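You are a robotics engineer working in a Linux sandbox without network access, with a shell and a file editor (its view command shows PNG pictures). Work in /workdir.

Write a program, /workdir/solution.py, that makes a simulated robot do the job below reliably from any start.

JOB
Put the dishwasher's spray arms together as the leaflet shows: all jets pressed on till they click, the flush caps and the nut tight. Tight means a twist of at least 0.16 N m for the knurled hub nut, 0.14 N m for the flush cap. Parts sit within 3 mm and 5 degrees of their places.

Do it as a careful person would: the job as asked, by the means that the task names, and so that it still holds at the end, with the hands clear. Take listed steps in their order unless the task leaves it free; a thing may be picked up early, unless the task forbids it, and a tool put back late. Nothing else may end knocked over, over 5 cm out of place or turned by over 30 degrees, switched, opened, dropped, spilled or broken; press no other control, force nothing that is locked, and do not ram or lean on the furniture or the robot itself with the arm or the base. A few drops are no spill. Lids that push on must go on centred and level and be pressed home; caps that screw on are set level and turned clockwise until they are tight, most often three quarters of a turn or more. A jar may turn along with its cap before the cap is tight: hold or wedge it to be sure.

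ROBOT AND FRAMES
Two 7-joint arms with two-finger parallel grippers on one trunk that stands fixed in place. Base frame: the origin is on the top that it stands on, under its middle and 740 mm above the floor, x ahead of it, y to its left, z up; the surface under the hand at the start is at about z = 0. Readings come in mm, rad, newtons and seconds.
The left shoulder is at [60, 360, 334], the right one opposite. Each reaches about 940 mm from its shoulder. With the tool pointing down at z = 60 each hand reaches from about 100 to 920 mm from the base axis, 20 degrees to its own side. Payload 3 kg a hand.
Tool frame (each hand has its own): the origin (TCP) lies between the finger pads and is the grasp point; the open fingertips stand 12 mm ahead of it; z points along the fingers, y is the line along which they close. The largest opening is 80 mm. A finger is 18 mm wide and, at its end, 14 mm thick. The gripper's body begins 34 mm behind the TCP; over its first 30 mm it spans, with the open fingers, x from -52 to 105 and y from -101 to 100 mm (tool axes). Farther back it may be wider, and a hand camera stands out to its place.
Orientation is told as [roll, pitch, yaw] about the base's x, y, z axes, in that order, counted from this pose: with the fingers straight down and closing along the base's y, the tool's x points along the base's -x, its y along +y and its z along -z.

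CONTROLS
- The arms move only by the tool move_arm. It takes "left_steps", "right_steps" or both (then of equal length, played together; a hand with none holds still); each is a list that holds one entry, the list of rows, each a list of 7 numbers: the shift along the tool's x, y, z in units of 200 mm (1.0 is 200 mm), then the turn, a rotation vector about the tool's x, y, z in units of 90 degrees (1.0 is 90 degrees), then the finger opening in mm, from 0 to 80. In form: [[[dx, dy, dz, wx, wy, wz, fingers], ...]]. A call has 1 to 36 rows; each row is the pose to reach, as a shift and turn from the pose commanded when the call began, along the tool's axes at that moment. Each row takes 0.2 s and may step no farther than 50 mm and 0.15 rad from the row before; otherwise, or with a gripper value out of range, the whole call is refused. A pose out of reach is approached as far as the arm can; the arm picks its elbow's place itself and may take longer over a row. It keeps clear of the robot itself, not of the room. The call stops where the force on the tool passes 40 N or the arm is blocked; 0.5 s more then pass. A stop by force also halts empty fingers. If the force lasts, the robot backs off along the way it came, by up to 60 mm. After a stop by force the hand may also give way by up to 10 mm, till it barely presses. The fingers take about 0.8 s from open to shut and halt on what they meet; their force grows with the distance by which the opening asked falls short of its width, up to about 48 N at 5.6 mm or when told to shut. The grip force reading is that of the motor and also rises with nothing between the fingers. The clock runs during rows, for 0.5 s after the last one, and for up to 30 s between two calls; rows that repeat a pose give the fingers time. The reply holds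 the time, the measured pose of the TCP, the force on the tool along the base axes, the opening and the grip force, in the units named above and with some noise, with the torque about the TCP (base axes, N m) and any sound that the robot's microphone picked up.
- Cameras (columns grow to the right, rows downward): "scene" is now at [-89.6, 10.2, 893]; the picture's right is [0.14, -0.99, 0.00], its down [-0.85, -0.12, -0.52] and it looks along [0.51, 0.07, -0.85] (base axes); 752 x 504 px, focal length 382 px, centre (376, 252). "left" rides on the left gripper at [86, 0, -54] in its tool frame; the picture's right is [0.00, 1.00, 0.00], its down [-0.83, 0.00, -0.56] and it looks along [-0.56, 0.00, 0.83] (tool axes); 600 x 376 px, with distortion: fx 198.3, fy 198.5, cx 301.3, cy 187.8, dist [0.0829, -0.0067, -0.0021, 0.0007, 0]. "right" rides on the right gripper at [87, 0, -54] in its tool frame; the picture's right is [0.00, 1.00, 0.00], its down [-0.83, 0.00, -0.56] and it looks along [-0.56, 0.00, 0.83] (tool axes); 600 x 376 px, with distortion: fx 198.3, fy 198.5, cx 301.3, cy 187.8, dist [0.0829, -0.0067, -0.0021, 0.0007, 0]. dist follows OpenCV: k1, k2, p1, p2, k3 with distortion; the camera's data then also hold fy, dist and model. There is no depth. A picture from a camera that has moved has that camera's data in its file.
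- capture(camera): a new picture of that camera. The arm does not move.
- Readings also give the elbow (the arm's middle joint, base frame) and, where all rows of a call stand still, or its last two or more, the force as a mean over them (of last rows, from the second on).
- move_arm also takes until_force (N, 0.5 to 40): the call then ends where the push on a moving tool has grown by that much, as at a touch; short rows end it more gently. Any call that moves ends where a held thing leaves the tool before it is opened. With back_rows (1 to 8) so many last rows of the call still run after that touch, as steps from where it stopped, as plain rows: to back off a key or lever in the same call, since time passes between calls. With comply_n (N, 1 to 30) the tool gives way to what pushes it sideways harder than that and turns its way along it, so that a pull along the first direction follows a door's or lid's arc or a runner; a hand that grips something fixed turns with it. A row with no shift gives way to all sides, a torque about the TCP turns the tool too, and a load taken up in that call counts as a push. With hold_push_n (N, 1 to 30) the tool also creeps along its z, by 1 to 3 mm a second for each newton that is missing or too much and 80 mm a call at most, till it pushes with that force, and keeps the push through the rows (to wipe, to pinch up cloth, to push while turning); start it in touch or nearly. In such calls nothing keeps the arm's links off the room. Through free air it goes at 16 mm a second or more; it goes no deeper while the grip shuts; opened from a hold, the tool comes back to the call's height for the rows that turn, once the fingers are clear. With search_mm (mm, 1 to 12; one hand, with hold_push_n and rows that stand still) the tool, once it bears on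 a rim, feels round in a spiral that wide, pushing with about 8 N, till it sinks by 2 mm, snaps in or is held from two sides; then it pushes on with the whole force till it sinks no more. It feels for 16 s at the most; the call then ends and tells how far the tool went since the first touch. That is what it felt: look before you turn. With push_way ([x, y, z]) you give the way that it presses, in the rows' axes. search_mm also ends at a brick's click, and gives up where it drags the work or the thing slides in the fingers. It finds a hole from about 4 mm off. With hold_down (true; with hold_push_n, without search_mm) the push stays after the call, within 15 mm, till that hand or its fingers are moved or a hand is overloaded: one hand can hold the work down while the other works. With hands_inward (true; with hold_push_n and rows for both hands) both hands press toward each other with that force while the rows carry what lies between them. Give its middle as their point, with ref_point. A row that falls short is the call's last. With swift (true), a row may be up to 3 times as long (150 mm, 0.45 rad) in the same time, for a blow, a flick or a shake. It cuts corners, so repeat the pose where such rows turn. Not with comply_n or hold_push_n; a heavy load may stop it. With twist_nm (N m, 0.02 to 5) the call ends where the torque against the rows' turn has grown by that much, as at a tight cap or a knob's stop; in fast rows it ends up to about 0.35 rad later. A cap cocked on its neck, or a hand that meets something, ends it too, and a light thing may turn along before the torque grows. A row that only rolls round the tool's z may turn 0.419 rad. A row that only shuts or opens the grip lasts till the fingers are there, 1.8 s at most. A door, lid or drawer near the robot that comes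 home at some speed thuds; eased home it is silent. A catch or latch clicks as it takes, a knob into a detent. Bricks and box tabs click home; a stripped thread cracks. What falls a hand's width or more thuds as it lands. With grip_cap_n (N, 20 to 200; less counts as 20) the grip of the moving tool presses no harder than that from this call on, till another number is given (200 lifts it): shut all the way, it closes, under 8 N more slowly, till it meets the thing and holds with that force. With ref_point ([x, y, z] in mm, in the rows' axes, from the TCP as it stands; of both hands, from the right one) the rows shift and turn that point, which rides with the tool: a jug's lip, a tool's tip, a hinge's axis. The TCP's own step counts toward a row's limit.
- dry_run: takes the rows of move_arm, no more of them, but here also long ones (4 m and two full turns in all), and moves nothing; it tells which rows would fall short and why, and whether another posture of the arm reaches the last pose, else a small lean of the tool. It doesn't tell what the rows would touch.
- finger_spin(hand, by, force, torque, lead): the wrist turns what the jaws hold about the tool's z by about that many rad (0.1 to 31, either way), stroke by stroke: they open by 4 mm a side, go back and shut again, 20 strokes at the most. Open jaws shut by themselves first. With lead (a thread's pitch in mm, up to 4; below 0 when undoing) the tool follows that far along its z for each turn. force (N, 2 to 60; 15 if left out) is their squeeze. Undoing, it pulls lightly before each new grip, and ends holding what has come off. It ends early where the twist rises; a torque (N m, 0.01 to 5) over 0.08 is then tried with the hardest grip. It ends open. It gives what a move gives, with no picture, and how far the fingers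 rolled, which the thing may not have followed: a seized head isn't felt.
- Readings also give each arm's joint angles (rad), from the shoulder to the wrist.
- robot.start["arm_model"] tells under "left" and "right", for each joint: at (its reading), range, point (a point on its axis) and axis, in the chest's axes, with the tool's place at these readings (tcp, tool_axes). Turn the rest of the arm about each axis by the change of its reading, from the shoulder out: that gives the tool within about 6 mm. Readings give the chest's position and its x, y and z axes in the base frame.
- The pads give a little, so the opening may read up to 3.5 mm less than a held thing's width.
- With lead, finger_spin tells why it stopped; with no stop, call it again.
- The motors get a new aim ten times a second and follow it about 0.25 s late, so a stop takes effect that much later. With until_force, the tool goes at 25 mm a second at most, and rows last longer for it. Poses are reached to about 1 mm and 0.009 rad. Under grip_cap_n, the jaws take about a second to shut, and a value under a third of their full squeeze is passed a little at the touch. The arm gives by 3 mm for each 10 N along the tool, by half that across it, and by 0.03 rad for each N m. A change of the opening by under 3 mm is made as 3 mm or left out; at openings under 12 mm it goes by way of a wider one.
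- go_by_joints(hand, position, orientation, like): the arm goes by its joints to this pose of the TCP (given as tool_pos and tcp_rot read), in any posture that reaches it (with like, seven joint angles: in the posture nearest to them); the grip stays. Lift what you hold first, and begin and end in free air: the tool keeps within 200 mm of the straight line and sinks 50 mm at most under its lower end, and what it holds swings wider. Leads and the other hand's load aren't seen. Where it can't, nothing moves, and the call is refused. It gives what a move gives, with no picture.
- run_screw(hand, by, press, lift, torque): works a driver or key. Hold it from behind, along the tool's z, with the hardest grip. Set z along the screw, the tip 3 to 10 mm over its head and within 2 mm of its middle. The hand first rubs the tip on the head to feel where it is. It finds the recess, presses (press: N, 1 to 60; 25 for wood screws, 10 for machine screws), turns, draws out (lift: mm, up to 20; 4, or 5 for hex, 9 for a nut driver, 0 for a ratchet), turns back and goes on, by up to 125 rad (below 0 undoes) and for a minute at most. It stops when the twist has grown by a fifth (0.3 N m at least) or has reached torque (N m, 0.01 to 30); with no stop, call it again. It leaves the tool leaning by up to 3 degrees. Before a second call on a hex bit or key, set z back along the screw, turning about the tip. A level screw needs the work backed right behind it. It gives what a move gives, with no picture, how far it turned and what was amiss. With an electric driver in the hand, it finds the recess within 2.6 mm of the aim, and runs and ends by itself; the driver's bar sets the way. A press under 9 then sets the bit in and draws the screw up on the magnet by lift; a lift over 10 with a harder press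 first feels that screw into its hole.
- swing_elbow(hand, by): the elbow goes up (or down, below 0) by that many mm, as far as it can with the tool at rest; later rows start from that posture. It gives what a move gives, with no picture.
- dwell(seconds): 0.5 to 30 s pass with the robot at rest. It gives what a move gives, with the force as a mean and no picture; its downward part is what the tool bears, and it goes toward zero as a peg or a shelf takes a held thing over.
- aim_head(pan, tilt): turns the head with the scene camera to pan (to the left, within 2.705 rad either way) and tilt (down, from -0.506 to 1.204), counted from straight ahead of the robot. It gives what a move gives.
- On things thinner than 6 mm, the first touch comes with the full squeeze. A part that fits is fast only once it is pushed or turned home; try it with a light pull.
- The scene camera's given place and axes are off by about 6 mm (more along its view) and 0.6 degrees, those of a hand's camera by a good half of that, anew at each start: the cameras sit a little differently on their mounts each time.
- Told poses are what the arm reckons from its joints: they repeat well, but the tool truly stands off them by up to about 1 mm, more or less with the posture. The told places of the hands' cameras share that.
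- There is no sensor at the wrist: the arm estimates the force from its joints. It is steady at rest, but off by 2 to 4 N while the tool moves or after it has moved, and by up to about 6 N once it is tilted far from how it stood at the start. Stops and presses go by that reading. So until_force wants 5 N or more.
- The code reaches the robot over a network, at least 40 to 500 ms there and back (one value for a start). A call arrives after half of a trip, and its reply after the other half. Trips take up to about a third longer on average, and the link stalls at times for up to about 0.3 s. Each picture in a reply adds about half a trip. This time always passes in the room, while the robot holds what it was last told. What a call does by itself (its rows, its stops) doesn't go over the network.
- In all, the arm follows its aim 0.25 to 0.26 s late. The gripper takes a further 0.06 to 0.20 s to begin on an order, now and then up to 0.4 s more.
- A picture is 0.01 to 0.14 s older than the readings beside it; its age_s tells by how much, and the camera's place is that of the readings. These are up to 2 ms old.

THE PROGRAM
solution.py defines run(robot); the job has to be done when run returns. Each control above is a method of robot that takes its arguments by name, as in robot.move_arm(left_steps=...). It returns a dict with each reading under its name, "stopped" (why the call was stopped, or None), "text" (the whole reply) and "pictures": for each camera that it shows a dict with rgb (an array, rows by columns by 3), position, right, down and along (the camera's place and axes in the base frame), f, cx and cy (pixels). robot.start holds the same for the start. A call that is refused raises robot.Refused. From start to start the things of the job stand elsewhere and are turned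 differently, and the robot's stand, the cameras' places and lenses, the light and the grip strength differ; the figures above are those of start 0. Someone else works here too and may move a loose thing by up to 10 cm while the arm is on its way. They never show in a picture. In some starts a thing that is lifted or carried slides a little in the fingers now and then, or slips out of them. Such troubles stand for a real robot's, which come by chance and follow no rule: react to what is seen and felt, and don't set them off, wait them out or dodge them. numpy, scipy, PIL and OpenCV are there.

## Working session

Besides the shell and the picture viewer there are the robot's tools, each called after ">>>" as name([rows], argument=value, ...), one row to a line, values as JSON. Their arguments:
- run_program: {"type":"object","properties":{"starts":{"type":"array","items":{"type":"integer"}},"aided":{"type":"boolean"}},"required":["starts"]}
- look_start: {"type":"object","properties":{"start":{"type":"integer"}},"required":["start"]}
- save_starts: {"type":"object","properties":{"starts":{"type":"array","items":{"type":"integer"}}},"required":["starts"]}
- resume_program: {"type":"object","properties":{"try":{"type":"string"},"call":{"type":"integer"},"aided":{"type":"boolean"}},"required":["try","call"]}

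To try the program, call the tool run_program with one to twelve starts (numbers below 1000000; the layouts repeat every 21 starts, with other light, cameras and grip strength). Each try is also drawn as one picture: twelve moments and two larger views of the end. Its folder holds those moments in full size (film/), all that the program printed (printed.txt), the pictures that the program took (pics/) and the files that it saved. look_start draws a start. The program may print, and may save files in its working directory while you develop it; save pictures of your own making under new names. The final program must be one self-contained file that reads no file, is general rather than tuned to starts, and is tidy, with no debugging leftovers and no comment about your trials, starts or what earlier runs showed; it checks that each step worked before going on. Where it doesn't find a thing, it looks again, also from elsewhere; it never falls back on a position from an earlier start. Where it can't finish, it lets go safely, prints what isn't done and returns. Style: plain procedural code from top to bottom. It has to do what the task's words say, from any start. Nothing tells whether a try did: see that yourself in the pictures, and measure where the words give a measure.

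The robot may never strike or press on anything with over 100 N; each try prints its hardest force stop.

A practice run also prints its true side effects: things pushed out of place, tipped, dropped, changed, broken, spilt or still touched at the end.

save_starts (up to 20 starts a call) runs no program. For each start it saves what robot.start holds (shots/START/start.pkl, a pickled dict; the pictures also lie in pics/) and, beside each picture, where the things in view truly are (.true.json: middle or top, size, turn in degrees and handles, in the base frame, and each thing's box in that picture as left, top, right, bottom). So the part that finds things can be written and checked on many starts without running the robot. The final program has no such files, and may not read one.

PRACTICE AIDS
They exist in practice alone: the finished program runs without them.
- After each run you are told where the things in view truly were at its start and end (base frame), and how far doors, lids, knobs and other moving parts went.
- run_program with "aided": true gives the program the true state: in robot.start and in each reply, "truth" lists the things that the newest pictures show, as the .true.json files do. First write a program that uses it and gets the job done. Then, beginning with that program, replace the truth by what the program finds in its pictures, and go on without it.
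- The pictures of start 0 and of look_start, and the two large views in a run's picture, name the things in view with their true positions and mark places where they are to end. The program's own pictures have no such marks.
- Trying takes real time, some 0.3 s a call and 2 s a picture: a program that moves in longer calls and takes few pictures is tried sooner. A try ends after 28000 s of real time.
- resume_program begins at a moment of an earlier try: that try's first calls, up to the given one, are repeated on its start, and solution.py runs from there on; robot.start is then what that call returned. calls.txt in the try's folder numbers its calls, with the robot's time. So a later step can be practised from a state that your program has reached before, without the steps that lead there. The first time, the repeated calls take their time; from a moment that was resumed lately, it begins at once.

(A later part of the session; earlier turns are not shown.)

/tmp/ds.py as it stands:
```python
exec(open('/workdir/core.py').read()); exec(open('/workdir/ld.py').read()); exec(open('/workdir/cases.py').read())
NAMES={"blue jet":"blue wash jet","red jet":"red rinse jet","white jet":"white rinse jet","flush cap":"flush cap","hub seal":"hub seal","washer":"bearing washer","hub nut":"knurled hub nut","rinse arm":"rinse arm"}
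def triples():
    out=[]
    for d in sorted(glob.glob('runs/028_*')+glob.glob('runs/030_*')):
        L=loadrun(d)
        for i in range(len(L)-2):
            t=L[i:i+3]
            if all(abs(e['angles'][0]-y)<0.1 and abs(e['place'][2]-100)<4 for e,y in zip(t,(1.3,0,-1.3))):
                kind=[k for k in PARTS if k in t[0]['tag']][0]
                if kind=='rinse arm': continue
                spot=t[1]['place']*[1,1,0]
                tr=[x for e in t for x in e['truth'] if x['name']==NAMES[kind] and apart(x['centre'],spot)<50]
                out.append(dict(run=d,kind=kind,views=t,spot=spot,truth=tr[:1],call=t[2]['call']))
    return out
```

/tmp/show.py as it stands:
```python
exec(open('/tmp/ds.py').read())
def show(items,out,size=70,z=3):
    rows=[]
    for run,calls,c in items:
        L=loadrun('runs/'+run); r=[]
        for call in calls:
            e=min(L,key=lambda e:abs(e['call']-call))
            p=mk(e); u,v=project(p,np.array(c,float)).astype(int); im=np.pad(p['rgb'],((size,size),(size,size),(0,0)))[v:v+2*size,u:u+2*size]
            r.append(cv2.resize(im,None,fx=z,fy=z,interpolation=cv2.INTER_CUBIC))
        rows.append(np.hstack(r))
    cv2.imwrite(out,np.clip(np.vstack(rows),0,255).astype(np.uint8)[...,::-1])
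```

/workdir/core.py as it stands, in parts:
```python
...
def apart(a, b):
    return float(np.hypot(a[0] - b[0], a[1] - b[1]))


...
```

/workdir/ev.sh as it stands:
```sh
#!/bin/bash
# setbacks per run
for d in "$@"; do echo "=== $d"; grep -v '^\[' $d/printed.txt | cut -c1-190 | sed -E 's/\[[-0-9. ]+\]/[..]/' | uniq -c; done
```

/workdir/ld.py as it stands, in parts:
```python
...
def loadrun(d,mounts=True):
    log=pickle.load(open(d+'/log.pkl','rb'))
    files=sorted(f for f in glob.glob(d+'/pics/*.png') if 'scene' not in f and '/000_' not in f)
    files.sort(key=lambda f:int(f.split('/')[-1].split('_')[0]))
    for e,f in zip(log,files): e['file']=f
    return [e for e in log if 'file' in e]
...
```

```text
truly, at the start (base frame, mm): wash arm middle [492.0, 114.0, 34.0], turned -89.0 degrees; hub seal middle [344.0, -257.0, 14.0], turned -93.0 degrees; rinse arm middle [460.0, -186.0, 15.0], turned -93.0 degrees; bearing washer middle [398.0, -260.0, 14.0], turned -93.0 degrees; knurled hub nut middle [456.0, -263.0, 11.0], turned -93.0 degrees; blue wash jet middle [321.0, 536.0, 13.0], turned -92.0 degrees; blue wash jet middle [540.0, 455.0, 13.0], turned -126.0 degrees; blue wash jet middle [378.0, 533.0, 13.0], turned -92.0 degrees; blue wash jet middle [356.0, 374.0, 9.0], turned 176.0 degrees; blue wash jet middle [436.0, 531.0, 13.0], turned -92.0 degrees; blue wash jet middle [496.0, 452.0, 13.0], turned 80.0 degrees; flush cap middle [516.0, -267.0, 11.0], turned -93.0 degrees; flush cap middle [574.0, -270.0, 11.0], turned -93.0 degrees; red rinse jet middle [493.0, 529.0, 13.0], turned -92.0 degrees; white rinse jet middle [589.0, 260.0, 9.0], turned -91.0 degrees; white rinse jet middle [550.0, 527.0, 13.0], turned -92.0 degrees
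truly, at the end (base frame, mm): wash arm middle [494.0, 112.0, 34.0], turned -89.0 degrees; hub seal middle [495.0, 112.0, 30.0], turned -94.0 degrees; rinse arm middle [495.0, 112.0, 43.0], turned -89.0 degrees; bearing washer middle [495.0, 112.0, 50.0], turned -94.0 degrees; knurled hub nut middle [494.0, 112.0, 59.0], turned -93.0 degrees; blue wash jet middle [496.0, 0.0, 29.0], turned -93.0 degrees; blue wash jet middle [493.0, 224.0, 29.0], turned -125.0 degrees; blue wash jet middle [496.0, -42.0, 29.0], turned -93.0 degrees; blue wash jet middle [493.0, 266.0, 29.0], turned 175.0 degrees; blue wash jet middle [495.0, 42.0, 29.0], turned -93.0 degrees; blue wash jet middle [494.0, 182.0, 29.0], turned 80.0 degrees; flush cap middle [497.0, -96.0, 27.0], turned -94.0 degrees; flush cap middle [492.0, 320.0, 27.0], turned -95.0 degrees; red rinse jet middle [619.0, 113.0, 56.0], turned 31.0 degrees; white rinse jet middle [567.0, 113.0, 56.0], turned -92.0 degrees; white rinse jet middle [423.0, 111.0, 56.0], turned -93.0 degrees
=51.7
[ 1770.7 #1191] fingers  left 25.10 -> None p=[619.6 113.7  64.9] F=[0.7, -2.2, -1.0] Tz=0.04 w=25.2 gf=0.0
[ 1776.1 #1195] locate_arm  left 0 -> ({..},{..}) arm=[495.4 111.7] 90.6
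[ 1778.0 #1197] ===== press on the red jet at -124 mm (cpu 121)
[ 1781.6 #1200] locate_arm  left 0 -> ({..},{..}) arm=[495.7 111.6] 90.6
[ 1801.8 #1215] JOINTS left [0.047, -0.36, -0.679, 2.697, -0.332, 0.754, -0.36] -> [-0.602, -0.284, 0.003, 2.705, 0.0, 0.721, -0.606] [385.2, 582.9, 219.7] None
[ 1813.2 #1223] SWING left [0.073, 0.284, 0.948, 2.461, -0.442, 0.559, 1.386] -> [0.279, 0.225, 0.754, 2.47, -0.298, 0.525, 1.281] [289.6, -58.4, 129.2]
[ 1824.7 #1233] closer red jet [567.35 307.01   0.  ] tri [567.19 306.95   0.59] 0.21
[ 1828.1 #1234] lower  left [567.35 307.01  37.4 ] [0. 0. 0.] -> 0.30 p=[567.3 307.1  37.7] F=[-0.9, 0.2, 0.4] Tz=0.01 w=25.2 gf=0.1
[ 1828.1 #1235] closer red jet [567.35 307.01   0.  ] tri [567.17 306.81   0.54] 0.26
[ 1830.4 #1236] lower  left [567.35 307.01  16.9 ] [0. 0. 0.] -> 0.10 p=[566.8 306.8  17. ] F=[0.9, 0.3, 2.3] Tz=0.12 w=25.2 gf=0.1
[ 1831.5 #1237] fingers  left 0 -> None p=[566.8 306.8  17.1] F=[0.8, 0.4, 2.4] Tz=0.13 w=16.8 gf=52.0
[ 1831.5 #1237] grasp  left red jet [567.35 307.01   0.  ] [567.35 307.01  16.9 ] [0. 0. 0.] -> True 
[ 1831.5 #1237] take  left red jet -> left 
[ 1834.7 #1240] HELD red rinse jet true-assumed [122.3   2.4 -43.9] tilt 0
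[ 1834.7 #1240] locate_arm  left 0 -> ({..},{..}) arm=[495.7 111.5] 90.7
[ 1836.6 #1242] HELD red rinse jet true-assumed [246.    4.1 -60. ] tilt 0
[ 1836.6 #1242] check_load {..} left -> None 
[ 1844.0 #1245] lower  right [625.16 120.42  81.91] [0.   0.2  0.45] -> 0.19 p=[625.3 119.9  82.1] F=[0.1, 1.1, 1.8] Tz=0.15 w=0.0 gf=40.1
[ 1847.0 #1246] lower  left [371.21 109.89  75.1 ] [0. 0. 0.] -> -0.70 p=[371.6 109.6  74.4] F=[0.0, -0.6, 0.6] Tz=-0.02 w=16.8 gf=51.9
[ 1850.5 #1251] HELD red rinse jet true-assumed [-1.8  0.7  0.1] tilt 0
[ 1852.4 #1252] lower  left [371.21 109.89  66.1 ] [0. 0. 0.] -> 0.10 p=[371.1 110.3  66.2] F=[1.2, 0.2, 1.9] Tz=0.0 w=16.8 gf=52.3
[ 1857.5 #1258] EVENT {'heard': 'snap'} [371.9, 108.6, 63.5] [-4.9, 1.4, 23.7] 16.8
[ 1858.4 #1259] press  left {'left': '1.00', 'right': '0.98'} -> True p=[371.8 110.   65.8] F=[0.6, 0.7, -0.3] Tz=-0.04 w=16.8 gf=52.0
[ 1859.6 #1260] fingers  left 24.80 -> None p=[371.8 110.2  66.3] F=[0.7, 0.5, 0.6] Tz=0.06 w=24.9 gf=0.0
[ 1865.7 #1264] locate_arm  left 0 -> ({..},{..}) arm=[495.7 111.7] 90.6
The spray arms are assembled.

start 81: the program ran to its end; ended at 2273 s after 1288 calls; force stops 0; side effects: none; picture: runs/035_start81/film.png
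truly, at the start (base frame, mm): wash arm middle [462.0, 121.0, 34.0], turned -95.0 degrees; hub seal middle [343.0, -269.0, 14.0], turned -91.0 degrees; rinse arm middle [456.0, -194.0, 15.0], turned -91.0 degrees; bearing washer middle [397.0, -270.0, 14.0], turned -91.0 degrees; knurled hub nut middle [455.0, -271.0, 11.0], turned -91.0 degrees; blue wash jet middle [353.0, 527.0, 13.0], turned -94.0 degrees; blue wash jet middle [467.0, 420.0, 13.0], turned 102.0 degrees; blue wash jet middle [410.0, 523.0, 13.0], turned -94.0 degrees; blue wash jet middle [341.0, 423.0, 13.0], turned -101.0 degrees; blue wash jet middle [467.0, 518.0, 13.0], turned -94.0 degrees; blue wash jet middle [563.0, 334.0, 9.0], turned 56.0 degrees; flush cap middle [515.0, -272.0, 11.0], turned -91.0 degrees; flush cap middle [573.0, -273.0, 11.0], turned -91.0 degrees; red rinse jet middle [525.0, 514.0, 13.0], turned -94.0 degrees; white rinse jet middle [392.0, 436.0, 13.0], turned -7.0 degrees; white rinse jet middle [582.0, 510.0, 13.0], turned -94.0 degrees
truly, at the end (base frame, mm): wash arm middle [456.0, 119.0, 34.0], turned -95.0 degrees; hub seal middle [455.0, 119.0, 30.0], turned -94.0 degrees; rinse arm middle [452.0, -146.0, 16.0], turned 116.0 degrees; bearing washer middle [397.0, -270.0, 14.0], turned -91.0 degrees; knurled hub nut middle [455.0, -271.0, 11.0], turned -91.0 degrees; blue wash jet middle [446.0, 7.0, 29.0], turned -92.0 degrees; blue wash jet middle [465.0, 230.0, 29.0], turned 100.0 degrees; blue wash jet middle [443.0, -35.0, 29.0], turned -95.0 degrees; blue wash jet middle [450.0, 49.0, 29.0], turned -101.0 degrees; blue wash jet middle [462.0, 189.0, 29.0], turned -95.0 degrees; blue wash jet middle [469.0, 272.0, 29.0], turned 56.0 degrees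; flush cap middle [438.0, -88.0, 27.0], turned -87.0 degrees; flush cap middle [473.0, 326.0, 27.0], turned -91.0 degrees; red rinse jet middle [524.0, 517.0, 13.0], turned -94.0 degrees; white rinse jet middle [391.0, 439.0, 13.0], turned -7.0 degrees; white rinse jet middle [581.0, 512.0, 13.0], turned -94.0 degrees
t 41.90 -> None p=[455.3 118.6  40.9] F=[1.3, -1.5, 0.2] Tz=0.15 w=41.9 gf=0.0
[  754.4 #544] locate_arm  right 0 -> ({..},{..}) arm=[456.4 118.2] 85.1
[  758.4 #545] lower  right [456.37 118.18  50.4 ] [0. 0. 0.] -> 0.50 p=[456.5 118.4  50.9] F=[1.7, -0.2, -1.5] Tz=0.05 w=21.9 gf=0.0
[  760.6 #546] lower  right [456.37 118.18  40.4 ] [0. 0. 0.] -> 4.00 p=[456.5 118.7  44.4] F=[1.9, -2.2, 0.1] Tz=0.06 w=21.9 gf=0.1
[  760.6 #546] feel_top  right [456.37 118.18  32.  ] 22 -> 0.00 p=[456.5 118.7  44.4] F=[1.9, -2.2, 0.1] Tz=0.06 w=21.9 gf=0.1
[  761.9 #547] ===== put on the rinse arm (cpu 33)
[  767.9 #553] closer rinse arm [ 456.69 -193.76    4.  ] tri [ 456.7  -193.82    4.  ] 0.12
[  771.4 #554] lower  right [ 456.69 -193.76   40.4 ] [-0.02  0.    0.  ] -> 0.90 p=[ 457.1 -194.    41.3] F=[1.8, 0.1, 0.2] Tz=0.24 w=47.8 gf=0.0
[  774.9 #557] lower  right [ 456.69 -193.76   24.9 ] [-0.02  0.    0.  ] -> 0.50 p=[ 456.4 -193.6   25.4] F=[0.4, 0.0, -0.7] Tz=0.02 w=47.8 gf=0.1
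[  776.5 #558] fingers  right 0 -> None p=[ 456.2 -193.8   25.4] F=[-0.3, -1.2, 0.1] Tz=-0.01 w=39.7 gf=40.5
[  776.5 #558] grasp  right rinse arm [ 456.69 -193.76    4.  ] [ 456.69 -193.76   24.9 ] [-0.02  0.    0.  ] -> True 
[  776.5 #558] take  right rinse arm -> right 
[  777.7 #559] INJECT rinse arm row 2 of 9 from [ 456.4 -194.5  110.9]
put on the rinse arm: the rinse arm slipped out of the fingers
[  789.7 #563] locate_arm  right 0 -> ({..},{..}) arm=[456.6 118.9] 85.1
put on the rinse arm: it is not in its place
put on the rinse arm: no loose rinse arm is to be seen
put on the rinse arm: no loose rinse arm is to be seen
[ 1260.4 #787] JOINTS right [0.59, -0.616, -0.623, 2.883, -0.475, 0.841, 0.396] -> [0.03, -0.522, 0.01, 2.904, 0.005, 0.761, 0.042] [385.3, -347.3, 220.0] None
put on the rinse arm: no loose rinse arm is to be seen
put on the rinse arm: no loose rinse arm is to be seen
put on the rinse arm: no loose rinse arm is to be seen
[ 1813.2 #1059] JOINTS right [0.579, -0.611, -0.613, 2.885, -0.459, 0.833, 0.379] -> [0.037, -0.518, 0.009, 2.901, 0.012, 0.761, 0.035] [386.6, -345.2, 220.3] None
put on the rinse arm: no loose rinse arm is to be seen
put on the rinse arm: no loose rinse arm is to be seen
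put on the rinse arm: no loose rinse arm is to be seen
Not done: put on the rinse arm; put on the washer; put on the hub nut; tighten the hub nut; press on the white jet at -72 mm; press on the white jet at 72 mm; press on the red jet at 124 mm; press on the red jet at -124 mm

start 82: the program ran to its end; ended at 1855 s after 1217 calls; force stops 0; side effects: none; picture: runs/035_start82/film.png
truly, at the start (base frame, mm): wash arm middle [425.0, -75.0, 34.0], turned -95.0 degrees; hub seal middle [359.0, -468.0, 14.0], turned -90.0 degrees; rinse arm middle [471.0, -391.0, 15.0], turned -90.0 degrees; bearing washer middle [413.0, -468.0, 14.0], turned -90.0 degrees; knurled hub nut middle [471.0, -468.0, 11.0], turned -90.0 degrees; blue wash jet middle [319.0, 359.0, 13.0], turned -93.0 degrees; blue wash jet middle [459.0, 255.0, 13.0], turned -105.0 degrees; blue wash jet middle [376.0, 355.0, 13.0], turned -93.0 degrees; blue wash jet middle [536.0, 255.0, 13.0], turned 96.0 degrees; blue wash jet middle [433.0, 352.0, 13.0], turned -93.0 degrees; blue wash jet middle [536.0, 123.0, 9.0], turned -89.0 degrees; flush cap middle [531.0, -468.0, 11.0], turned -90.0 degrees; flush cap middle [589.0, -468.0, 11.0], turned -90.0 degrees; red rinse jet middle [491.0, 349.0, 13.0], turned -93.0 degrees; white rinse jet middle [568.0, 75.0, 9.0], turned -143.0 degrees; white rinse jet middle [548.0, 345.0, 13.0], turned -93.0 degrees
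truly, at the end (base frame, mm): wash arm middle [421.0, -79.0, 34.0], turned -97.0 degrees; rinse arm middle [421.0, -79.0, 43.0], turned -96.0 degrees; bearing washer middle [420.0, -79.0, 50.0], turned 84.0 degrees; knurled hub nut middle [275.0, -217.0, 7.0], turned 82.0 degrees; blue wash jet middle [439.0, 74.0, 29.0], turned -95.0 degrees; blue wash jet middle [403.0, -232.0, 29.0], turned -105.0 degrees; blue wash jet middle [434.0, 33.0, 29.0], turned -94.0 degrees; blue wash jet middle [408.0, -190.0, 29.0], turned 97.0 degrees; blue wash jet middle [429.0, -9.0, 29.0], turned -94.0 degrees; blue wash jet middle [413.0, -148.0, 29.0], turned -89.0 degrees; flush cap middle [396.0, -285.0, 27.0], turned -90.0 degrees; flush cap middle [445.0, 128.0, 27.0], turned -90.0 degrees; red rinse jet middle [491.0, 352.0, 13.0], turned -93.0 degrees; white rinse jet middle [568.0, 75.0, 9.0], turned -143.0 degrees; white rinse jet middle [549.0, 349.0, 13.0], turned -93.0 degrees; red rinse jet middle [557.0, 176.0, 9.0], turned -140.0 degrees
None
[ 1806.5 #1198] fit [ 274.2 -217.5    8.3] [ 19. 173.] score 0.67
[ 1806.5 #1198] fit [ 271.9 -208.5   42.5] [-86.  98.] score 0.15
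[ 1806.5 #1198] fit [ 268.1 -230.1   39.2] [146. 114.] score 0.16
[ 1806.5 #1198] examine  right hub nut [ 272.5 -219.5   12. ] -> (([ 274.17 -217.51    8.33],[-0. -0. -1.])) TRUE []
[ 1821.0 #1201] lower  right [ 274.17 -217.51   33.86] [0.   0.18 0.  ] -> 0.64 p=[ 274.  -216.5   34.5] F=[0.6, 3.0, -0.6] Tz=0.31 w=40.6 gf=0.0
[ 1824.6 #1204] lower  right [ 274.17 -217.51   17.57] [0.   0.18 0.  ] -> 0.03 p=[ 274.5 -217.3   17.6] F=[0.7, 1.7, 0.0] Tz=0.23 w=40.6 gf=0.1
[ 1825.7 #1205] fingers  right 0 -> None p=[ 274.4 -217.2   17.6] F=[0.6, 1.6, 0.0] Tz=0.21 w=32.5 gf=48.9
[ 1825.7 #1205] grasp  right hub nut [ 274.17 -217.51    1.17] [ 274.17 -217.51   17.57] [0.   0.18 0.  ] -> True 
[ 1825.7 #1205] grip_anyhow  right hub nut [ 274.17 -217.51    8.33] [-0. -0. -1.] -> None 
[ 1831.7 #1207] lower  right [ 274.22 -217.74   26.43] [0.   0.18 0.  ] -> 0.27 p=[ 273.9 -217.8   26.7] F=[0.3, 2.3, -1.4] Tz=0.3 w=32.5 gf=48.9
[ 1833.8 #1208] lower  right [ 274.22 -217.74   14.93] [0.   0.18 0.  ] -> 2.67 p=[ 274.4 -217.7   17.6] F=[-1.6, 2.7, -1.4] Tz=0.28 w=32.5 gf=49.4
[ 1835.4 #1209] fingers  right 40.50 -> None p=[ 274.4 -217.7   17.6] F=[-1.5, 2.9, -0.5] Tz=0.21 w=40.3 gf=0.0
[ 1838.2 #1211] SWING right [-0.326, -0.33, 0.977, 2.95, 0.654, 0.78, 0.021] -> [-0.19, -0.284, 0.819, 2.958, 0.569, 0.747, 0.082] [274.2, -217.2, 110.0]
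[ 1845.6 #1213] EVENT {'reach': 'ched as far as the arm can: row 18 (row 18: the arm would meet the other arm; short by 21.0 mm and 0.035 rad)[[1.871, 0.62, -0.688, 2.009, 0.592, 0.716, 2.072], [-0.735, -0.365, 0.229, 2.768, 0.119, 0.728, -0.606]]'} [277.9, -198.0, 104.6] [0.1, 0.6, -0.4] 40.9
[ 1846.5 #1214] EVENT {'reach': 'ched as far as the arm can: row 1 (row 1: the arm would meet the other arm; short by 10.0 mm and 0.017 rad)[[1.869, 0.618, -0.686, 2.009, 0.59, 0.716, 2.072], [-0.733, -0.365, 0.229, 2.768, 0.119, 0.728, -0.606]]'} [277.9, -198.0, 104.5] [0.0, 0.6, -0.4] 40.9
put on the hub nut: the left hand did not get to [ 274. -218.  100.]: out of reach
[ 1854.6 #1217] JOINTS left [0.942, -1.052, -1.129, 2.82, -0.998, 1.21, 0.635] -> [-0.255, -0.529, 0.175, 2.908, 0.124, 0.754, -0.192] [384.6, 394.5, 219.6] None
Not done: put on the hub nut; tighten the hub nut; press on the white jet at -72 mm; press on the white jet at 72 mm; press on the red jet at 124 mm; press on the red jet at -124 mm
```

```bash
cd /workdir; ./ev.sh runs/035_* | cut -c1-170; grep -h "force on the tool p" runs/035_*/printed.txt | grep EVENT | cut -c1-330
```

```text
=== runs/035_start70
      1 press on the blue jet at 112 mm: the grip missed the blue jet
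      1 put on the hub seal: the hub seal slipped out of the fingers
      1 put on the hub seal: it is not in its place
      8 put on the hub seal: the fingers find no room beside the hub seal
      1 Not done: put on the hub seal; put on the rinse arm; put on the washer; put on the hub nut; tighten the hub nut; press on the white jet at -72 mm; press on the wh
=== runs/035_start73
      1 press on the blue jet at 154 mm: the grip missed the blue jet
      1 put on the washer: the washer slipped out of the fingers
      1 put on the washer: it is not in its place
      1 press on the red jet at -124 mm: the red jet slipped out of the fingers
      1 The spray arms are assembled.
=== runs/035_start75
      1 put on the hub seal: the hub seal slipped out of the fingers
      1 put on the hub seal: it is not in its place
      1 put on the washer: the washer slipped out of the fingers
      1 put on the washer: it is not in its place
      1 press on the white jet at -72 mm: the grip missed the white jet
      1 press on the red jet at -124 mm: the red jet is no longer where it was seen
      1 press on the red jet at -124 mm: the red jet slipped out of the fingers
      1 The spray arms are assembled.
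=== runs/035_start76
      1 press on the blue jet at 70 mm: the grip missed the blue jet
      1 put on the washer: the washer slipped out of the fingers
      1 put on the washer: it is not in its place
      1 put on the washer: the fingers shut on no washer
      1 put on the hub nut: the hub nut slipped out of the fingers
      1 press on the white jet at -72 mm: the white jet slipped out of the fingers
      1 press on the white jet at 72 mm: the right hand did not get to [..]: out of reach
      1 The spray arms are assembled.
=== runs/035_start77
      1 press on the blue jet at -154 mm: the blue jet is no longer where it was seen
      1 put on the hub seal: the hub seal slipped out of the fingers
      1 put on the rinse arm: the rinse arm slipped out of the fingers
      1 put on the rinse arm: it is not in its place
      1 put on the hub nut: the hub nut slipped out of the fingers
      1 put on the hub nut: it is not in its place
      1 press on the white jet at -72 mm: the white jet slipped out of the fingers
      1 The spray arms are assembled.
=== runs/035_start78
      1 press on the blue jet at -154 mm: the blue jet slipped out of the fingers
      1 press on the blue jet at -112 mm: the grip missed the blue jet
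      1 put on the left flush cap: the flush cap slipped out of the fingers
      1 put on the washer: the washer slipped out of the fingers
      1 put on the washer: it is not in its place
      1 put on the hub nut: the hub nut slipped out of the fingers
      1 put on the hub nut: it is not in its place
      1 press on the white jet at 72 mm: the grip missed the white jet
      1 The spray arms are assembled.
=== runs/035_start79
      1 put on the hub seal: the hub seal slipped out of the fingers
      1 put on the hub seal: it is not in its place
      1 press on the white jet at -72 mm: the white jet slipped out of the fingers
      1 The spray arms are assembled.
=== runs/035_start80
      1 press on the blue jet at 154 mm: the blue jet slipped out of the fingers
      1 press on the blue jet at 154 mm: the fingers shut on no blue jet
      1 press on the white jet at 72 mm: the white jet slipped out of the fingers
      1 press on the red jet at 124 mm: the red jet slipped out of the fingers
      1 The spray arms are assembled.
=== runs/035_start81
      1 press on the blue jet at -112 mm: the blue jet is no longer where it was seen
      1 put on the hub seal: the hub seal slipped out of the fingers
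      1 put on the rinse arm: the rinse arm slipped out of the fingers
      1 put on the rinse arm: it is not in its place
      8 put on the rinse arm: no loose rinse arm is to be seen
      1 Not done: put on the rinse arm; put on the washer; put on the hub nut; tighten the hub nut; press on the white jet at -72 mm; press on the white jet at 72 mm; pre
=== runs/035_start82
      1 put on the washer: the washer slipped out of the fingers
      1 put on the washer: it is not in its place
      1 put on the hub nut: the hub nut slipped out of the fingers
      1 put on the hub nut: it is not in its place
      8 put on the hub nut: the left hand did not get to [..]: out of reach
      1 Not done: put on the hub nut; tighten the hub nut; press on the white jet at -72 mm; press on the white jet at 72 mm; press on the red jet at 124 mm; press on the
[  884.1 #546] EVENT {'stopped': 'stopped in row 7 (right hand): the force on the tool passed its limit at 40 N (the readings are from after the stop); the commanded pose is now the measured one'} [488.3, 119.8, 44.0] [0.3, -0.4, -0.6] 21.8
[  681.0 #488] EVENT {'stopped': 'stopped in row 2 (right hand): the force on the tool passed its limit at 40 N (the readings are from after the stop); the commanded pose is now the measured one', 'text': ['the right tool went since the first touch: [-0.2, -0.4, 0.1]']} [423.9, 8.7, 40.4] [-2.3, 1.2, 1.1] 33.3
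[  690.5 #494] EVENT {'stopped': 'stopped in row 6 (right hand): the force on the tool passed its limit at 40 N (the readings are from after the stop); the commanded pose is now the measured one'} [422.9, 9.4, 44.6] [-1.4, 0.7, 1.1] 22.2
```

```bash
cd /workdir && cat > /tmp/v.py <<'E'
exec(open('/tmp/show.py').read())
def last(run,cond):
    return [e for e in loadrun('runs/'+run) if cond(e)]
E1=last('035_start70',lambda e: apart(e['place'],(355,-169))<30 and e['tag']=='put on the hub seal')
print([(e['call'],e['angles'].round(1)) for e in E1][:12])
E2=last('035_start81',lambda e: apart(e['place'],(452,-146))<60 and e['tag']=='put on the rinse arm' and e['call']>563)
print([(e['call'],e['place'].round(),e['angles'].round(1)) for e in E2][:12])
a=[mk(e)['rgb'] for e in E1[-3:]]; b=[mk(e)['rgb'] for e in E2[:3]]
cv2.imwrite('/tmp/o.png',np.vstack([np.hstack(a),np.hstack(b)]).astype(np.uint8)[...,::-1])
E
python3 /tmp/v.py
```

```text
[(736, array([1.3, 0. , 0. ])), (738, array([-0., -0.,  0.])), (740, array([-1.3,  0. , -0. ])), (904, array([ 1.3, -0. ,  0. ])), (906, array([-0.,  0., -0.])), (908, array([-1.3,  0. ,  0. ])), (1224, array([ 1.3, -0. ,  0. ])), (1226, array([-0.,  0., -0.])), (1228, array([-1.3,  0. , -0. ])), (1415, array([1.3, 0. , 0. ])), (1417, array([-0., -0., -0.])), (1419, array([-1.3,  0. , -0. ]))]
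[(586, array([ 457., -142.,  110.]), array([ 1.3, -0. , -0. ])), (588, array([ 457., -141.,  110.]), array([-1.3,  0. ,  0. ])), (590, array([ 457., -201.,  110.]), array([ 1.3, -0. , -0. ])), (592, array([ 457., -201.,  110.]), array([-1.3,  0. , -0. ])), (676, array([ 457., -142.,  110.]), array([ 1.3,  0. , -0. ])), (678, array([ 457., -141.,  110.]), array([-1.3, -0. , -0. ])), (680, array([ 456., -201.,  110.]), array([ 1.3, -0. ,  0. ])), (682, array([ 457., -201.,  109.]), array([-1.3,  0. , -0. ])), (766, array([ 457., -141.,  110.]), array([ 1.3, -0. , -0. ])), (768, array([ 457., -141.,  109.]), array([-1.3,  0. ,  0. ])), (770, array([ 457., -201.,  110.]), array([ 1.3,  0. , -0. ])), (772, array([ 456., -201.,  110.]), array([-1.3,  0. , -0. ]))]
```

View /tmp/o.png

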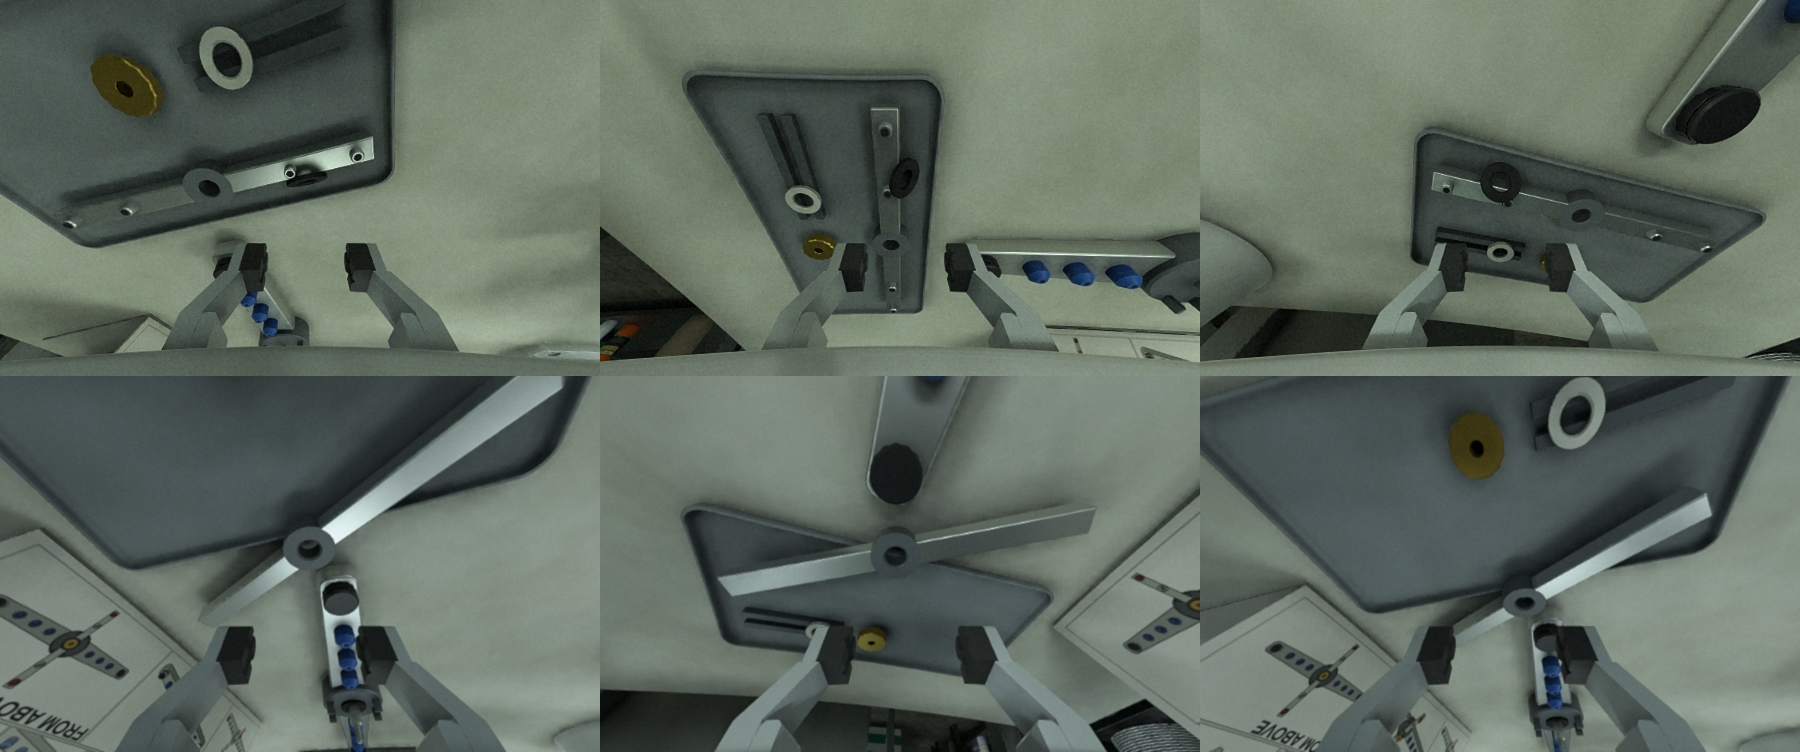

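```bash
cd /workdir && grep -n -B12 -A10 "681.0 #488" runs/035_start76/printed.txt | cut -c1-210; grep -n -B6 -A3 "right hand did not get" runs/035_start76/printed.txt | cut -c1-420; grep -B5 -A2 "884.1 #546" runs/035_start75/printed.txt | cut -c1-200
```

```text
231-[  655.0 #469] lower  right [ 378.2  -372.13   36.4 ] [0. 0. 0.] -> 0.00 p=[ 378.7 -372.4   36.4] F=[-1.1, 0.1, 1.7] Tz=0.18 w=43.3 gf=0.1
232-[  658.5 #474] closer hub seal [ 378.2  -372.13   12.  ] tri [ 378.3  -371.96   11.57] 0.31
233-[  660.3 #475] lower  right [ 378.2  -372.13   24.4 ] [0. 0. 0.] -> -0.60 p=[ 378.7 -371.7   23.8] F=[-0.1, 0.6, 1.8] Tz=-0.04 w=43.3 gf=0.0
234-[  662.2 #476] fingers  right 0 -> None p=[ 378.7 -371.8   24. ] F=[-0.1, 0.6, 2.0] Tz=-0.03 w=27.8 gf=16.7
235-[  662.2 #476] grasp  right hub seal [ 378.2  -372.13   12.  ] [ 378.2  -372.13   24.4 ] [0. 0. 0.] -> True 
236-[  662.2 #476] take  right hub seal -> right 
237-[  666.5 #479] HELD hub seal true-assumed [-1.  -0.7 -0.2] tilt 1
238-[  666.5 #479] locate_arm  right 0 -> ({..},{..}) arm=[423.3   9.6] 84.4
239-[  666.5 #479] check_load {..} right -> None 
240-[  670.5 #480] lower  right [423.81   9.48  64.5 ] [-0.  0.  0.] -> -0.30 p=[423.7   8.9  64.2] F=[-2.3, 1.3, 1.2] Tz=-0.12 w=33.3 gf=21.1
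241-[  674.0 #485] HELD hub seal true-assumed [-1.  -0.7 -0.6] tilt 0
242-[  677.0 #487] lower  right [423.81   9.48  41.  ] [-0.  0.  0.] -> 19.30 p=[423.8   9.6  60.3] F=[-1.8, 0.2, 1.4] Tz=-0.1 w=33.3 gf=21.3
243:[  681.0 #488] EVENT {'stopped': 'stopped in row 2 (right hand): the force on the tool passed its limit at 40 N (the readings are from after the stop); the commanded pose is now the measured one', 'text': [
244-[  681.8 #489] lower  right [423.9   8.7  41. ] [-0.  0.  0.] -> -0.60 p=[423.8   8.7  40.4] F=[-2.1, 1.3, 0.9] Tz=-0.13 w=33.3 gf=21.2
245-[  683.4 #490] fingers  right 41.30 -> None p=[423.8   8.8  41.5] F=[-1.9, 1.7, 0.6] Tz=-0.19 w=41.1 gf=0.0
246-[  684.7 #492] locate_arm  right 0 -> ({..},{..}) arm=[422.8   9. ] 84.3
247-[  688.6 #493] lower  right [422.79   9.04  50.4 ] [0. 0. 0.] -> -0.40 p=[422.9   8.7  50. ] F=[-0.4, 1.2, 2.3] Tz=-0.11 w=22.2 gf=0.0
248-[  690.5 #494] EVENT {'stopped': 'stopped in row 6 (right hand): the force on the tool passed its limit at 40 N (the readings are from after the stop); the commanded pose is now the measured one'} [422.9, 9
249-[  690.5 #494] lower  right [422.79   9.04  40.4 ] [0. 0. 0.] -> 4.20 p=[422.9   9.4  44.6] F=[-1.4, 0.7, 1.1] Tz=-0.08 w=22.2 gf=0.1
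250-[  690.5 #494] feel_top  right [422.79   9.04  32.  ] 22 -> 0.20 p=[422.9   9.4  44.6] F=[-1.4, 0.7, 1.1] Tz=-0.08 w=22.2 gf=0.1
251-[  691.8 #495] ===== put on the rinse arm (cpu 26)
252-[  697.9 #501] closer rinse arm [ 487.85 -292.3     4.  ] tri [ 487.36 -292.46    4.81] 0.3
253-[  701.5 #502] lower  right [ 487.85 -292.3    40.4 ] [0.02 0.   0.  ] -> -0.10 p=[ 487.9 -292.7   40.3] F=[-0.5, 0.6, 2.0] Tz=0.03 w=48.1 gf=0.1
553-[ 2040.9 #1329] HELD white rinse jet true-assumed [-0.3  0.5 -0.1] tilt 1
554-[ 2040.9 #1329] locate_arm  left 0 -> ({..},{..}) arm=[413.5  13.3] 82.5
555-[ 2042.6 #1331] HELD white rinse jet true-assumed [-0.8 -0.2 -0.6] tilt 0
556-[ 2042.6 #1331] check_load {..} left -> None 
557-[ 2048.6 #1333] EVENT {'reach': 'ached as far as the arm can: row 8 (row 8: joint 1 at its end (1 is at the shoulder); short by 6.0 mm and 0.017 rad)[[1.325, 0.417, -0.616, 2.196, 0.398, 0.641, 0.428], [2.875, -0.415, -1.871, 2.779, 0.733, -0.162, 0.171]]'} [288.9, -4.1, 103.9] [-2.8, 0.9, 2.1] 0.0
558-[ 2049.5 #1334] EVENT {'reach': 'ached as far as the arm can: row 1 (row 1: joint 1 at its end (1 is at the shoulder); short by 13.0 mm and 0.035 rad)[[1.325, 0.417, -0.616, 2.196, 0.398, 0.641, 0.428], [2.871, -0.417, -1.868, 2.779, 0.73, -0.164, 0.171]]'} [288.4, -3.7, 104.2] [-2.9, 0.6, 1.9] 0.0
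559:press on the white jet at 72 mm: the right hand did not get to [287.  36.  98.]: out of reach
560-[ 2059.2 #1338] JOINTS left [0.548, -0.717, -0.979, 2.796, -0.742, 0.944, 0.188] -> [-0.461, -0.445, 0.12, 2.845, 0.077, 0.737, -0.415] [386.0, 479.9, 219.6] None
561-[ 2065.1 #1341] JOINTS right [0.497, -0.679, -0.883, 2.827, -0.674, 0.902, 0.201] -> [-0.417, -0.471, 0.129, 2.866, 0.075, 0.742, -0.354] [384.8, -462.4, 219.7] None
562-[ 2074.0 #1343] lower  left [ 259.47 -169.93   27.6 ] [0. 0. 0.] -> 0.90 p=[ 259.3 -170.7   28.5] F=[-1.0, 2.0, -1.3] Tz=0.11 w=17.4 gf=36.9
[  869.3 #539] HELD hub seal true-assumed [-0.1  0.1  0.2] tilt 180
[  874.5 #541] lower  right [488.24 120.02  41.8 ] [-0.  0.  0.] -> -0.10 p=[488.2 119.7  41.7] F=[-0.3, -0.8, 0.8] Tz=0.14 w=33.8 gf=22.5
[  876.2 #542] fingers  right 41.80 -> None p=[488.3 119.7  41.6] F=[-0.3, -0.6, 0.8] Tz=0.15 w=41.8 gf=0.0
[  877.7 #544] locate_arm  right 0 -> ({..},{..}) arm=[488.3 120. ] 88.4
[  882.0 #545] lower  right [488.25 119.97  50.4 ] [0. 0. 0.] -> -0.10 p=[488.7 120.   50.3] F=[-0.5, 0.2, 0.7] Tz=0.01 w=21.8 gf=0.0
[  884.1 #546] EVENT {'stopped': 'stopped in row 7 (right hand): the force on the tool passed its limit at 40 N (the readings are from after the stop); the commanded pose is now the measured one'} [48
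[  884.1 #546] lower  right [488.25 119.97  40.4 ] [0. 0. 0.] -> 3.60 p=[488.3 119.8  44. ] F=[0.3, -0.4, -0.6] Tz=0.08 w=21.8 gf=0.1
[  884.1 #546] feel_top  right [488.25 119.97  32.  ] 22 -> -0.40 p=[488.3 119.8  44. ] F=[0.3, -0.4, -0.6] Tz=0.08 w=21.8 gf=0.1
[  885.5 #547] ===== put on the rinse arm (cpu 30)
[  892.5 #553] closer rinse arm [ 469.12 -181.95    4.  ] tri [ 469.48 -181.86    3.46] 0.08
```

```bash
cd /workdir && for r in 70 73 75 76 78; do echo == $r; grep -B7 -A14 "the grip missed the" runs/035_start$r/printed.txt | grep -E "closer|lower|grasp|grip_any|missed|HELD|fingers" | cut -c1-170 | head -16; done
```

```text
== 70
[  246.1 #181] closer blue jet [322.74 364.89   0.  ] tri [322.78 364.79   0.14] 0.09
[  249.8 #182] lower  left [322.74 364.89  37.4 ] [0.   0.18 0.  ] -> -0.30 p=[322.8 364.7  37.1] F=[0.5, 0.1, 0.3] Tz=0.02 w=27.8 gf=0.1
[  249.8 #183] closer blue jet [322.74 364.89   0.  ] tri [322.74 364.92   0.46] 0.19
[  253.4 #185] lower  left [322.74 364.89  16.9 ] [0.   0.18 0.  ] -> 8.50 p=[322.7 364.8  25.4] F=[0.1, -0.5, 2.3] Tz=-0.05 w=27.8 gf=0.0
[  254.4 #186] grasp  left blue jet [322.74 364.89   0.  ] [322.74 364.89  16.9 ] [0.   0.18 0.  ] -> False 
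press on the blue jet at 112 mm: the grip missed the blue jet
[  267.5 #196] closer blue jet [322.96 364.99   0.  ] tri [322.4  364.98   0.89] 0.19
[  275.3 #199] lower  left [322.96 364.99  35.44] [-0.    0.12  0.  ] -> -0.55 p=[322.3 365.   34.9] F=[0.2, -0.2, 1.3] Tz=0.06 w=27.8 gf=0.0
[  282.5 #205] lower  left [322.96 364.99  16.8 ] [-0.    0.12  0.  ] -> 8.10 p=[323.7 365.1  24.9] F=[0.2, -0.7, 2.4] Tz=-0.13 w=27.8 gf=0.0
[  283.4 #206] grasp  left blue jet [322.96 364.99  -0.1 ] [322.96 364.99  16.8 ] [-0.    0.12  0.  ] -> False 
[  291.4 #209] lower  left [322.96 364.99  35.44] [-1.57  0.12  0.  ] -> -0.55 p=[322.9 364.8  34.9] F=[0.0, -0.1, -0.2] Tz=0.05 w=30.7 gf=0.0
[  293.6 #210] lower  left [322.96 364.99  16.8 ] [-1.57  0.12  0.  ] -> 0.50 p=[322.4 365.7  17.3] F=[-0.2, -2.7, 1.0] Tz=-0.01 w=30.7 gf=0.0
[  294.9 #211] fingers  left 0 -> None p=[322.4 365.   17.3] F=[0.3, -1.8, 1.7] Tz=-0.04 w=20.0 gf=44.2
[  294.9 #211] grasp  left blue jet [322.96 364.99  -0.1 ] [322.96 364.99  16.8 ] [-1.57  0.12  0.  ] -> True 
[  294.9 #211] grip_anyhow  left blue jet [322.96 364.99   8.5 ] [0. 0. 1.] -> None 
[  304.4 #216] HELD blue wash jet true-assumed [ 0.3 -0.5 -0.6] tilt 6
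== 73
[  292.8 #204] closer blue jet [324.08 367.92   0.  ] tri [324.14 367.83   0.23] 0.14
[  296.6 #205] lower  left [324.08 367.92  37.4 ] [0.   0.18 0.  ] -> -0.30 p=[324.3 368.4  37.1] F=[-0.1, -0.8, 1.8] Tz=0.1 w=27.9 gf=0.1
[  300.5 #210] closer blue jet [324.08 367.92   0.  ] tri [324.07 368.03   0.92] 0.36
[  304.2 #212] lower  left [324.08 367.92  16.9 ] [0.   0.18 0.  ] -> 8.00 p=[323.7 368.   24.9] F=[0.3, -0.1, 4.3] Tz=0.04 w=27.9 gf=0.0
[  305.2 #213] grasp  left blue jet [324.08 367.92   0.  ] [324.08 367.92  16.9 ] [0.   0.18 0.  ] -> False 
press on the blue jet at 154 mm: the grip missed the blue jet
[  321.6 #225] closer blue jet [324.25 367.46   0.  ] tri [324.07 367.45   0.42] 0.03
[  329.6 #228] lower  left [324.25 367.46  35.44] [-0.    0.12  0.  ] -> 0.85 p=[324.3 367.7  36.3] F=[0.0, -0.9, 2.4] Tz=-0.01 w=27.9 gf=0.0
[  333.0 #230] lower  left [324.25 367.46  16.8 ] [-0.    0.12  0.  ] -> 8.00 p=[324.8 367.4  24.8] F=[-0.6, -2.5, 5.8] Tz=0.26 w=27.5 gf=0.0
[  333.9 #231] grasp  left blue jet [324.25 367.46  -0.1 ] [324.25 367.46  16.8 ] [-0.    0.12  0.  ] -> False 
[  342.1 #234] lower  left [324.25 367.46  35.44] [-1.57  0.12  0.  ] -> -0.45 p=[324.2 368.3  35. ] F=[0.3, -0.3, 2.3] Tz=0.22 w=30.9 gf=0.0
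[  345.2 #236] lower  left [324.25 367.46  16.8 ] [-1.57  0.12  0.  ] -> -0.30 p=[324.2 367.2  16.5] F=[-0.2, -0.6, 2.3] Tz=0.13 w=30.9 gf=0.0
[  346.4 #237] fingers  left 0 -> None p=[324.2 367.2  16.7] F=[0.5, -1.1, 2.6] Tz=0.12 w=19.7 gf=49.0
[  346.4 #237] grasp  left blue jet [324.25 367.46  -0.1 ] [324.25 367.46  16.8 ] [-1.57  0.12  0.  ] -> True 
[  346.4 #237] grip_anyhow  left blue jet [324.25 367.46   8.5 ] [0. 0. 1.] -> None 
[  356.6 #242] HELD blue wash jet true-assumed [ 0.3 -0.7 -0.8] tilt 6
== 75
[ 1463.9 #880] closer white jet [335.61 365.92   0.  ] tri [335.19 366.3    0.27] 0.34
[ 1467.9 #881] lower  left [335.61 365.92  37.4 ] [0.   0.12 0.  ] -> 0.10 p=[336.3 366.6  37.5] F=[0.2, 1.1, -0.6] Tz=0.06 w=26.5 gf=0.1
[ 1472.2 #886] closer white jet [335.61 365.92   0.  ] tri [335.24 366.16   0.27] 0.35
[ 1476.4 #888] lower  left [335.61 365.92  16.9 ] [0.   0.12 0.  ] -> 8.10 p=[336.2 365.7  25. ] F=[0.2, 2.2, 1.1] Tz=0.01 w=26.5 gf=0.2
[ 1477.5 #889] grasp  left white jet [335.61 365.92   0.  ] [335.61 365.92  16.9 ] [0.   0.12 0.  ] -> False 
press on the white jet at -72 mm: the grip missed the white jet
[ 1494.0 #901] closer white jet [335.6  365.99   0.  ] tri [335.74 365.93  -0.01] 0.24
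[ 1502.8 #904] lower  left [335.6  365.99  35.44] [-0.    0.06  0.  ] -> -0.74 p=[335.3 365.7  34.7] F=[-0.2, 0.9, 0.4] Tz=0.07 w=26.5 gf=0.1
[ 1510.6 #910] lower  left [335.6  365.99  16.81] [-0.    0.06  0.  ] -> 7.59 p=[336.3 366.3  24.4] F=[-0.5, -0.4, 1.7] Tz=-0.14 w=26.3 gf=0.0
[ 1511.6 #911] grasp  left white jet [335.6  365.99  -0.09] [335.6  365.99  16.81] [-0.    0.06  0.  ] -> False 
[ 1520.0 #914] lower  left [335.6  365.99  35.44] [-1.57  0.06  0.  ] -> 0.05 p=[335.9 365.8  35.5] F=[-0.4, -0.6, -0.2] Tz=0.1 w=26.5 gf=0.1
[ 1526.5 #919] lower  left [335.6  365.99  16.81] [-1.57  0.06  0.  ] -> -0.31 p=[335.7 365.5  16.5] F=[0.5, -0.6, 0.6] Tz=0.15 w=26.5 gf=0.1
[ 1527.8 #920] fingers  left 0 -> None p=[335.7 365.3  16.5] F=[0.3, -0.3, 0.6] Tz=0.1 w=17.5 gf=35.9
[ 1527.8 #920] grasp  left white jet [335.6  365.99  -0.09] [335.6  365.99  16.81] [-1.57  0.06  0.  ] -> True 
[ 1527.8 #920] grip_anyhow  left white jet [335.6  365.99   8.5 ] [0. 0. 1.] -> None 
[ 1538.0 #925] HELD white rinse jet true-assumed [ 1.   0.  -0.8] tilt 3
== 76
[  196.4 #153] closer blue jet [455.53 281.14   0.  ] tri [454.84 281.2    1.34] 0.31
[  200.0 #154] lower  left [455.53 281.14  37.4 ] [0. 0. 0.] -> 0.20 p=[455.7 280.8  37.6] F=[-1.8, 0.6, 0.1] Tz=-0.06 w=27.8 gf=0.1
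[  200.8 #156] closer blue jet [455.53 281.14   0.  ] tri [455.51 281.22   0.36] 0.46
[  204.3 #158] lower  left [455.53 281.14  16.9 ] [0. 0. 0.] -> 7.30 p=[455.5 281.5  24.2] F=[-1.2, 1.1, 0.2] Tz=0.04 w=27.8 gf=0.1
[  205.2 #159] grasp  left blue jet [455.53 281.14   0.  ] [455.53 281.14  16.9 ] [0. 0. 0.] -> False 
press on the blue jet at 70 mm: the grip missed the blue jet
[  217.0 #169] closer blue jet [455.25 281.15   0.  ] tri [455.55 281.14  -0.09] 0.23
[  222.6 #172] lower  left [455.25 281.15  35.44] [-0.  0.  0.] -> -0.05 p=[455.3 281.4  35.4] F=[-1.5, 1.9, -0.4] Tz=0.07 w=27.8 gf=0.1
[  225.8 #174] lower  left [455.25 281.15  16.8 ] [-0.  0.  0.] -> 7.50 p=[455.8 281.1  24.3] F=[-2.3, 3.8, -1.2] Tz=0.08 w=27.8 gf=0.1
[  226.7 #175] grasp  left blue jet [455.25 281.15  -0.1 ] [455.25 281.15  16.8 ] [-0.  0.  0.] -> False 
[  234.5 #178] lower  left [455.25 281.15  35.44] [-1.57  0.    0.  ] -> 0.05 p=[454.7 281.   35.5] F=[-1.2, 1.5, -0.9] Tz=0.11 w=27.8 gf=0.0
[  240.1 #183] lower  left [455.25 281.15  16.8 ] [-1.57  0.    0.  ] -> -0.40 p=[455.8 281.3  16.4] F=[-1.1, 1.0, -0.3] Tz=0.02 w=27.8 gf=0.1
[  241.2 #184] fingers  left 0 -> None p=[455.8 281.3  16.5] F=[-1.0, 1.1, -0.1] Tz=0.02 w=20.0 gf=37.2
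[  241.2 #184] grasp  left blue jet [455.25 281.15  -0.1 ] [455.25 281.15  16.8 ] [-1.57  0.    0.  ] -> True 
[  241.2 #184] grip_anyhow  left blue jet [455.25 281.15   8.5 ] [0. 0. 1.] -> None 
[  246.3 #187] HELD blue wash jet true-assumed [-0.3 -0.2 -0.1] tilt 0
== 78
[  303.9 #208] closer blue jet [441.67 277.99   0.  ] tri [442.46 277.8   -0.07] 0.72
[  307.3 #209] lower  left [441.67 277.99  37.4 ] [0. 0. 0.] -> 0.00 p=[441.7 277.6  37.4] F=[0.0, 1.0, 0.3] Tz=0.26 w=27.7 gf=0.0
[  308.1 #211] closer blue jet [441.67 277.99   0.  ] tri [442.69 278.    -0.52] 0.71
[  311.4 #213] lower  left [441.67 277.99  16.9 ] [0. 0. 0.] -> 8.00 p=[441.7 278.   24.9] F=[-0.1, 1.1, 1.4] Tz=0.22 w=27.7 gf=0.2
[  312.2 #214] grasp  left blue jet [441.67 277.99   0.  ] [441.67 277.99  16.9 ] [0. 0. 0.] -> False 
press on the blue jet at -112 mm: the grip missed the blue jet
[  327.1 #226] closer blue jet [441.35 278.1    0.  ] tri [441.9  278.18  -0.34] 0.5
[  332.6 #229] lower  left [441.35 278.1   35.44] [-0.  0.  0.] -> -0.05 p=[441.  277.7  35.4] F=[0.1, -0.7, -0.1] Tz=0.15 w=27.7 gf=0.1
[  338.9 #235] lower  left [441.35 278.1   16.8 ] [-0.  0.  0.] -> 7.90 p=[441.6 278.6  24.7] F=[-1.3, -0.5, -0.6] Tz=0.16 w=27.7 gf=0.0
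[  339.8 #236] grasp  left blue jet [441.35 278.1   -0.1 ] [441.35 278.1   16.8 ] [-0.  0.  0.] -> False 
[  347.5 #239] lower  left [441.35 278.1   35.44] [-1.57  0.    0.  ] -> 0.35 p=[441.2 278.   35.8] F=[0.2, -0.8, -0.1] Tz=0.07 w=27.7 gf=0.1
[  349.6 #240] lower  left [441.35 278.1   16.8 ] [-1.57  0.    0.  ] -> 0.00 p=[441.4 278.1  16.8] F=[0.1, -0.3, 0.4] Tz=0.16 w=27.7 gf=0.1
[  350.8 #241] fingers  left 0 -> None p=[441.5 278.   17. ] F=[0.3, 0.0, -0.4] Tz=-0.06 w=19.9 gf=40.7
[  350.8 #241] grasp  left blue jet [441.35 278.1   -0.1 ] [441.35 278.1   16.8 ] [-1.57  0.    0.  ] -> True 
[  350.8 #241] grip_anyhow  left blue jet [441.35 278.1    8.5 ] [0. 0. 1.] -> None 
[ 1722.2 #1200] closer white jet [533.69 279.6    0.  ] tri [532.37 279.75   1.01] 0.76
```

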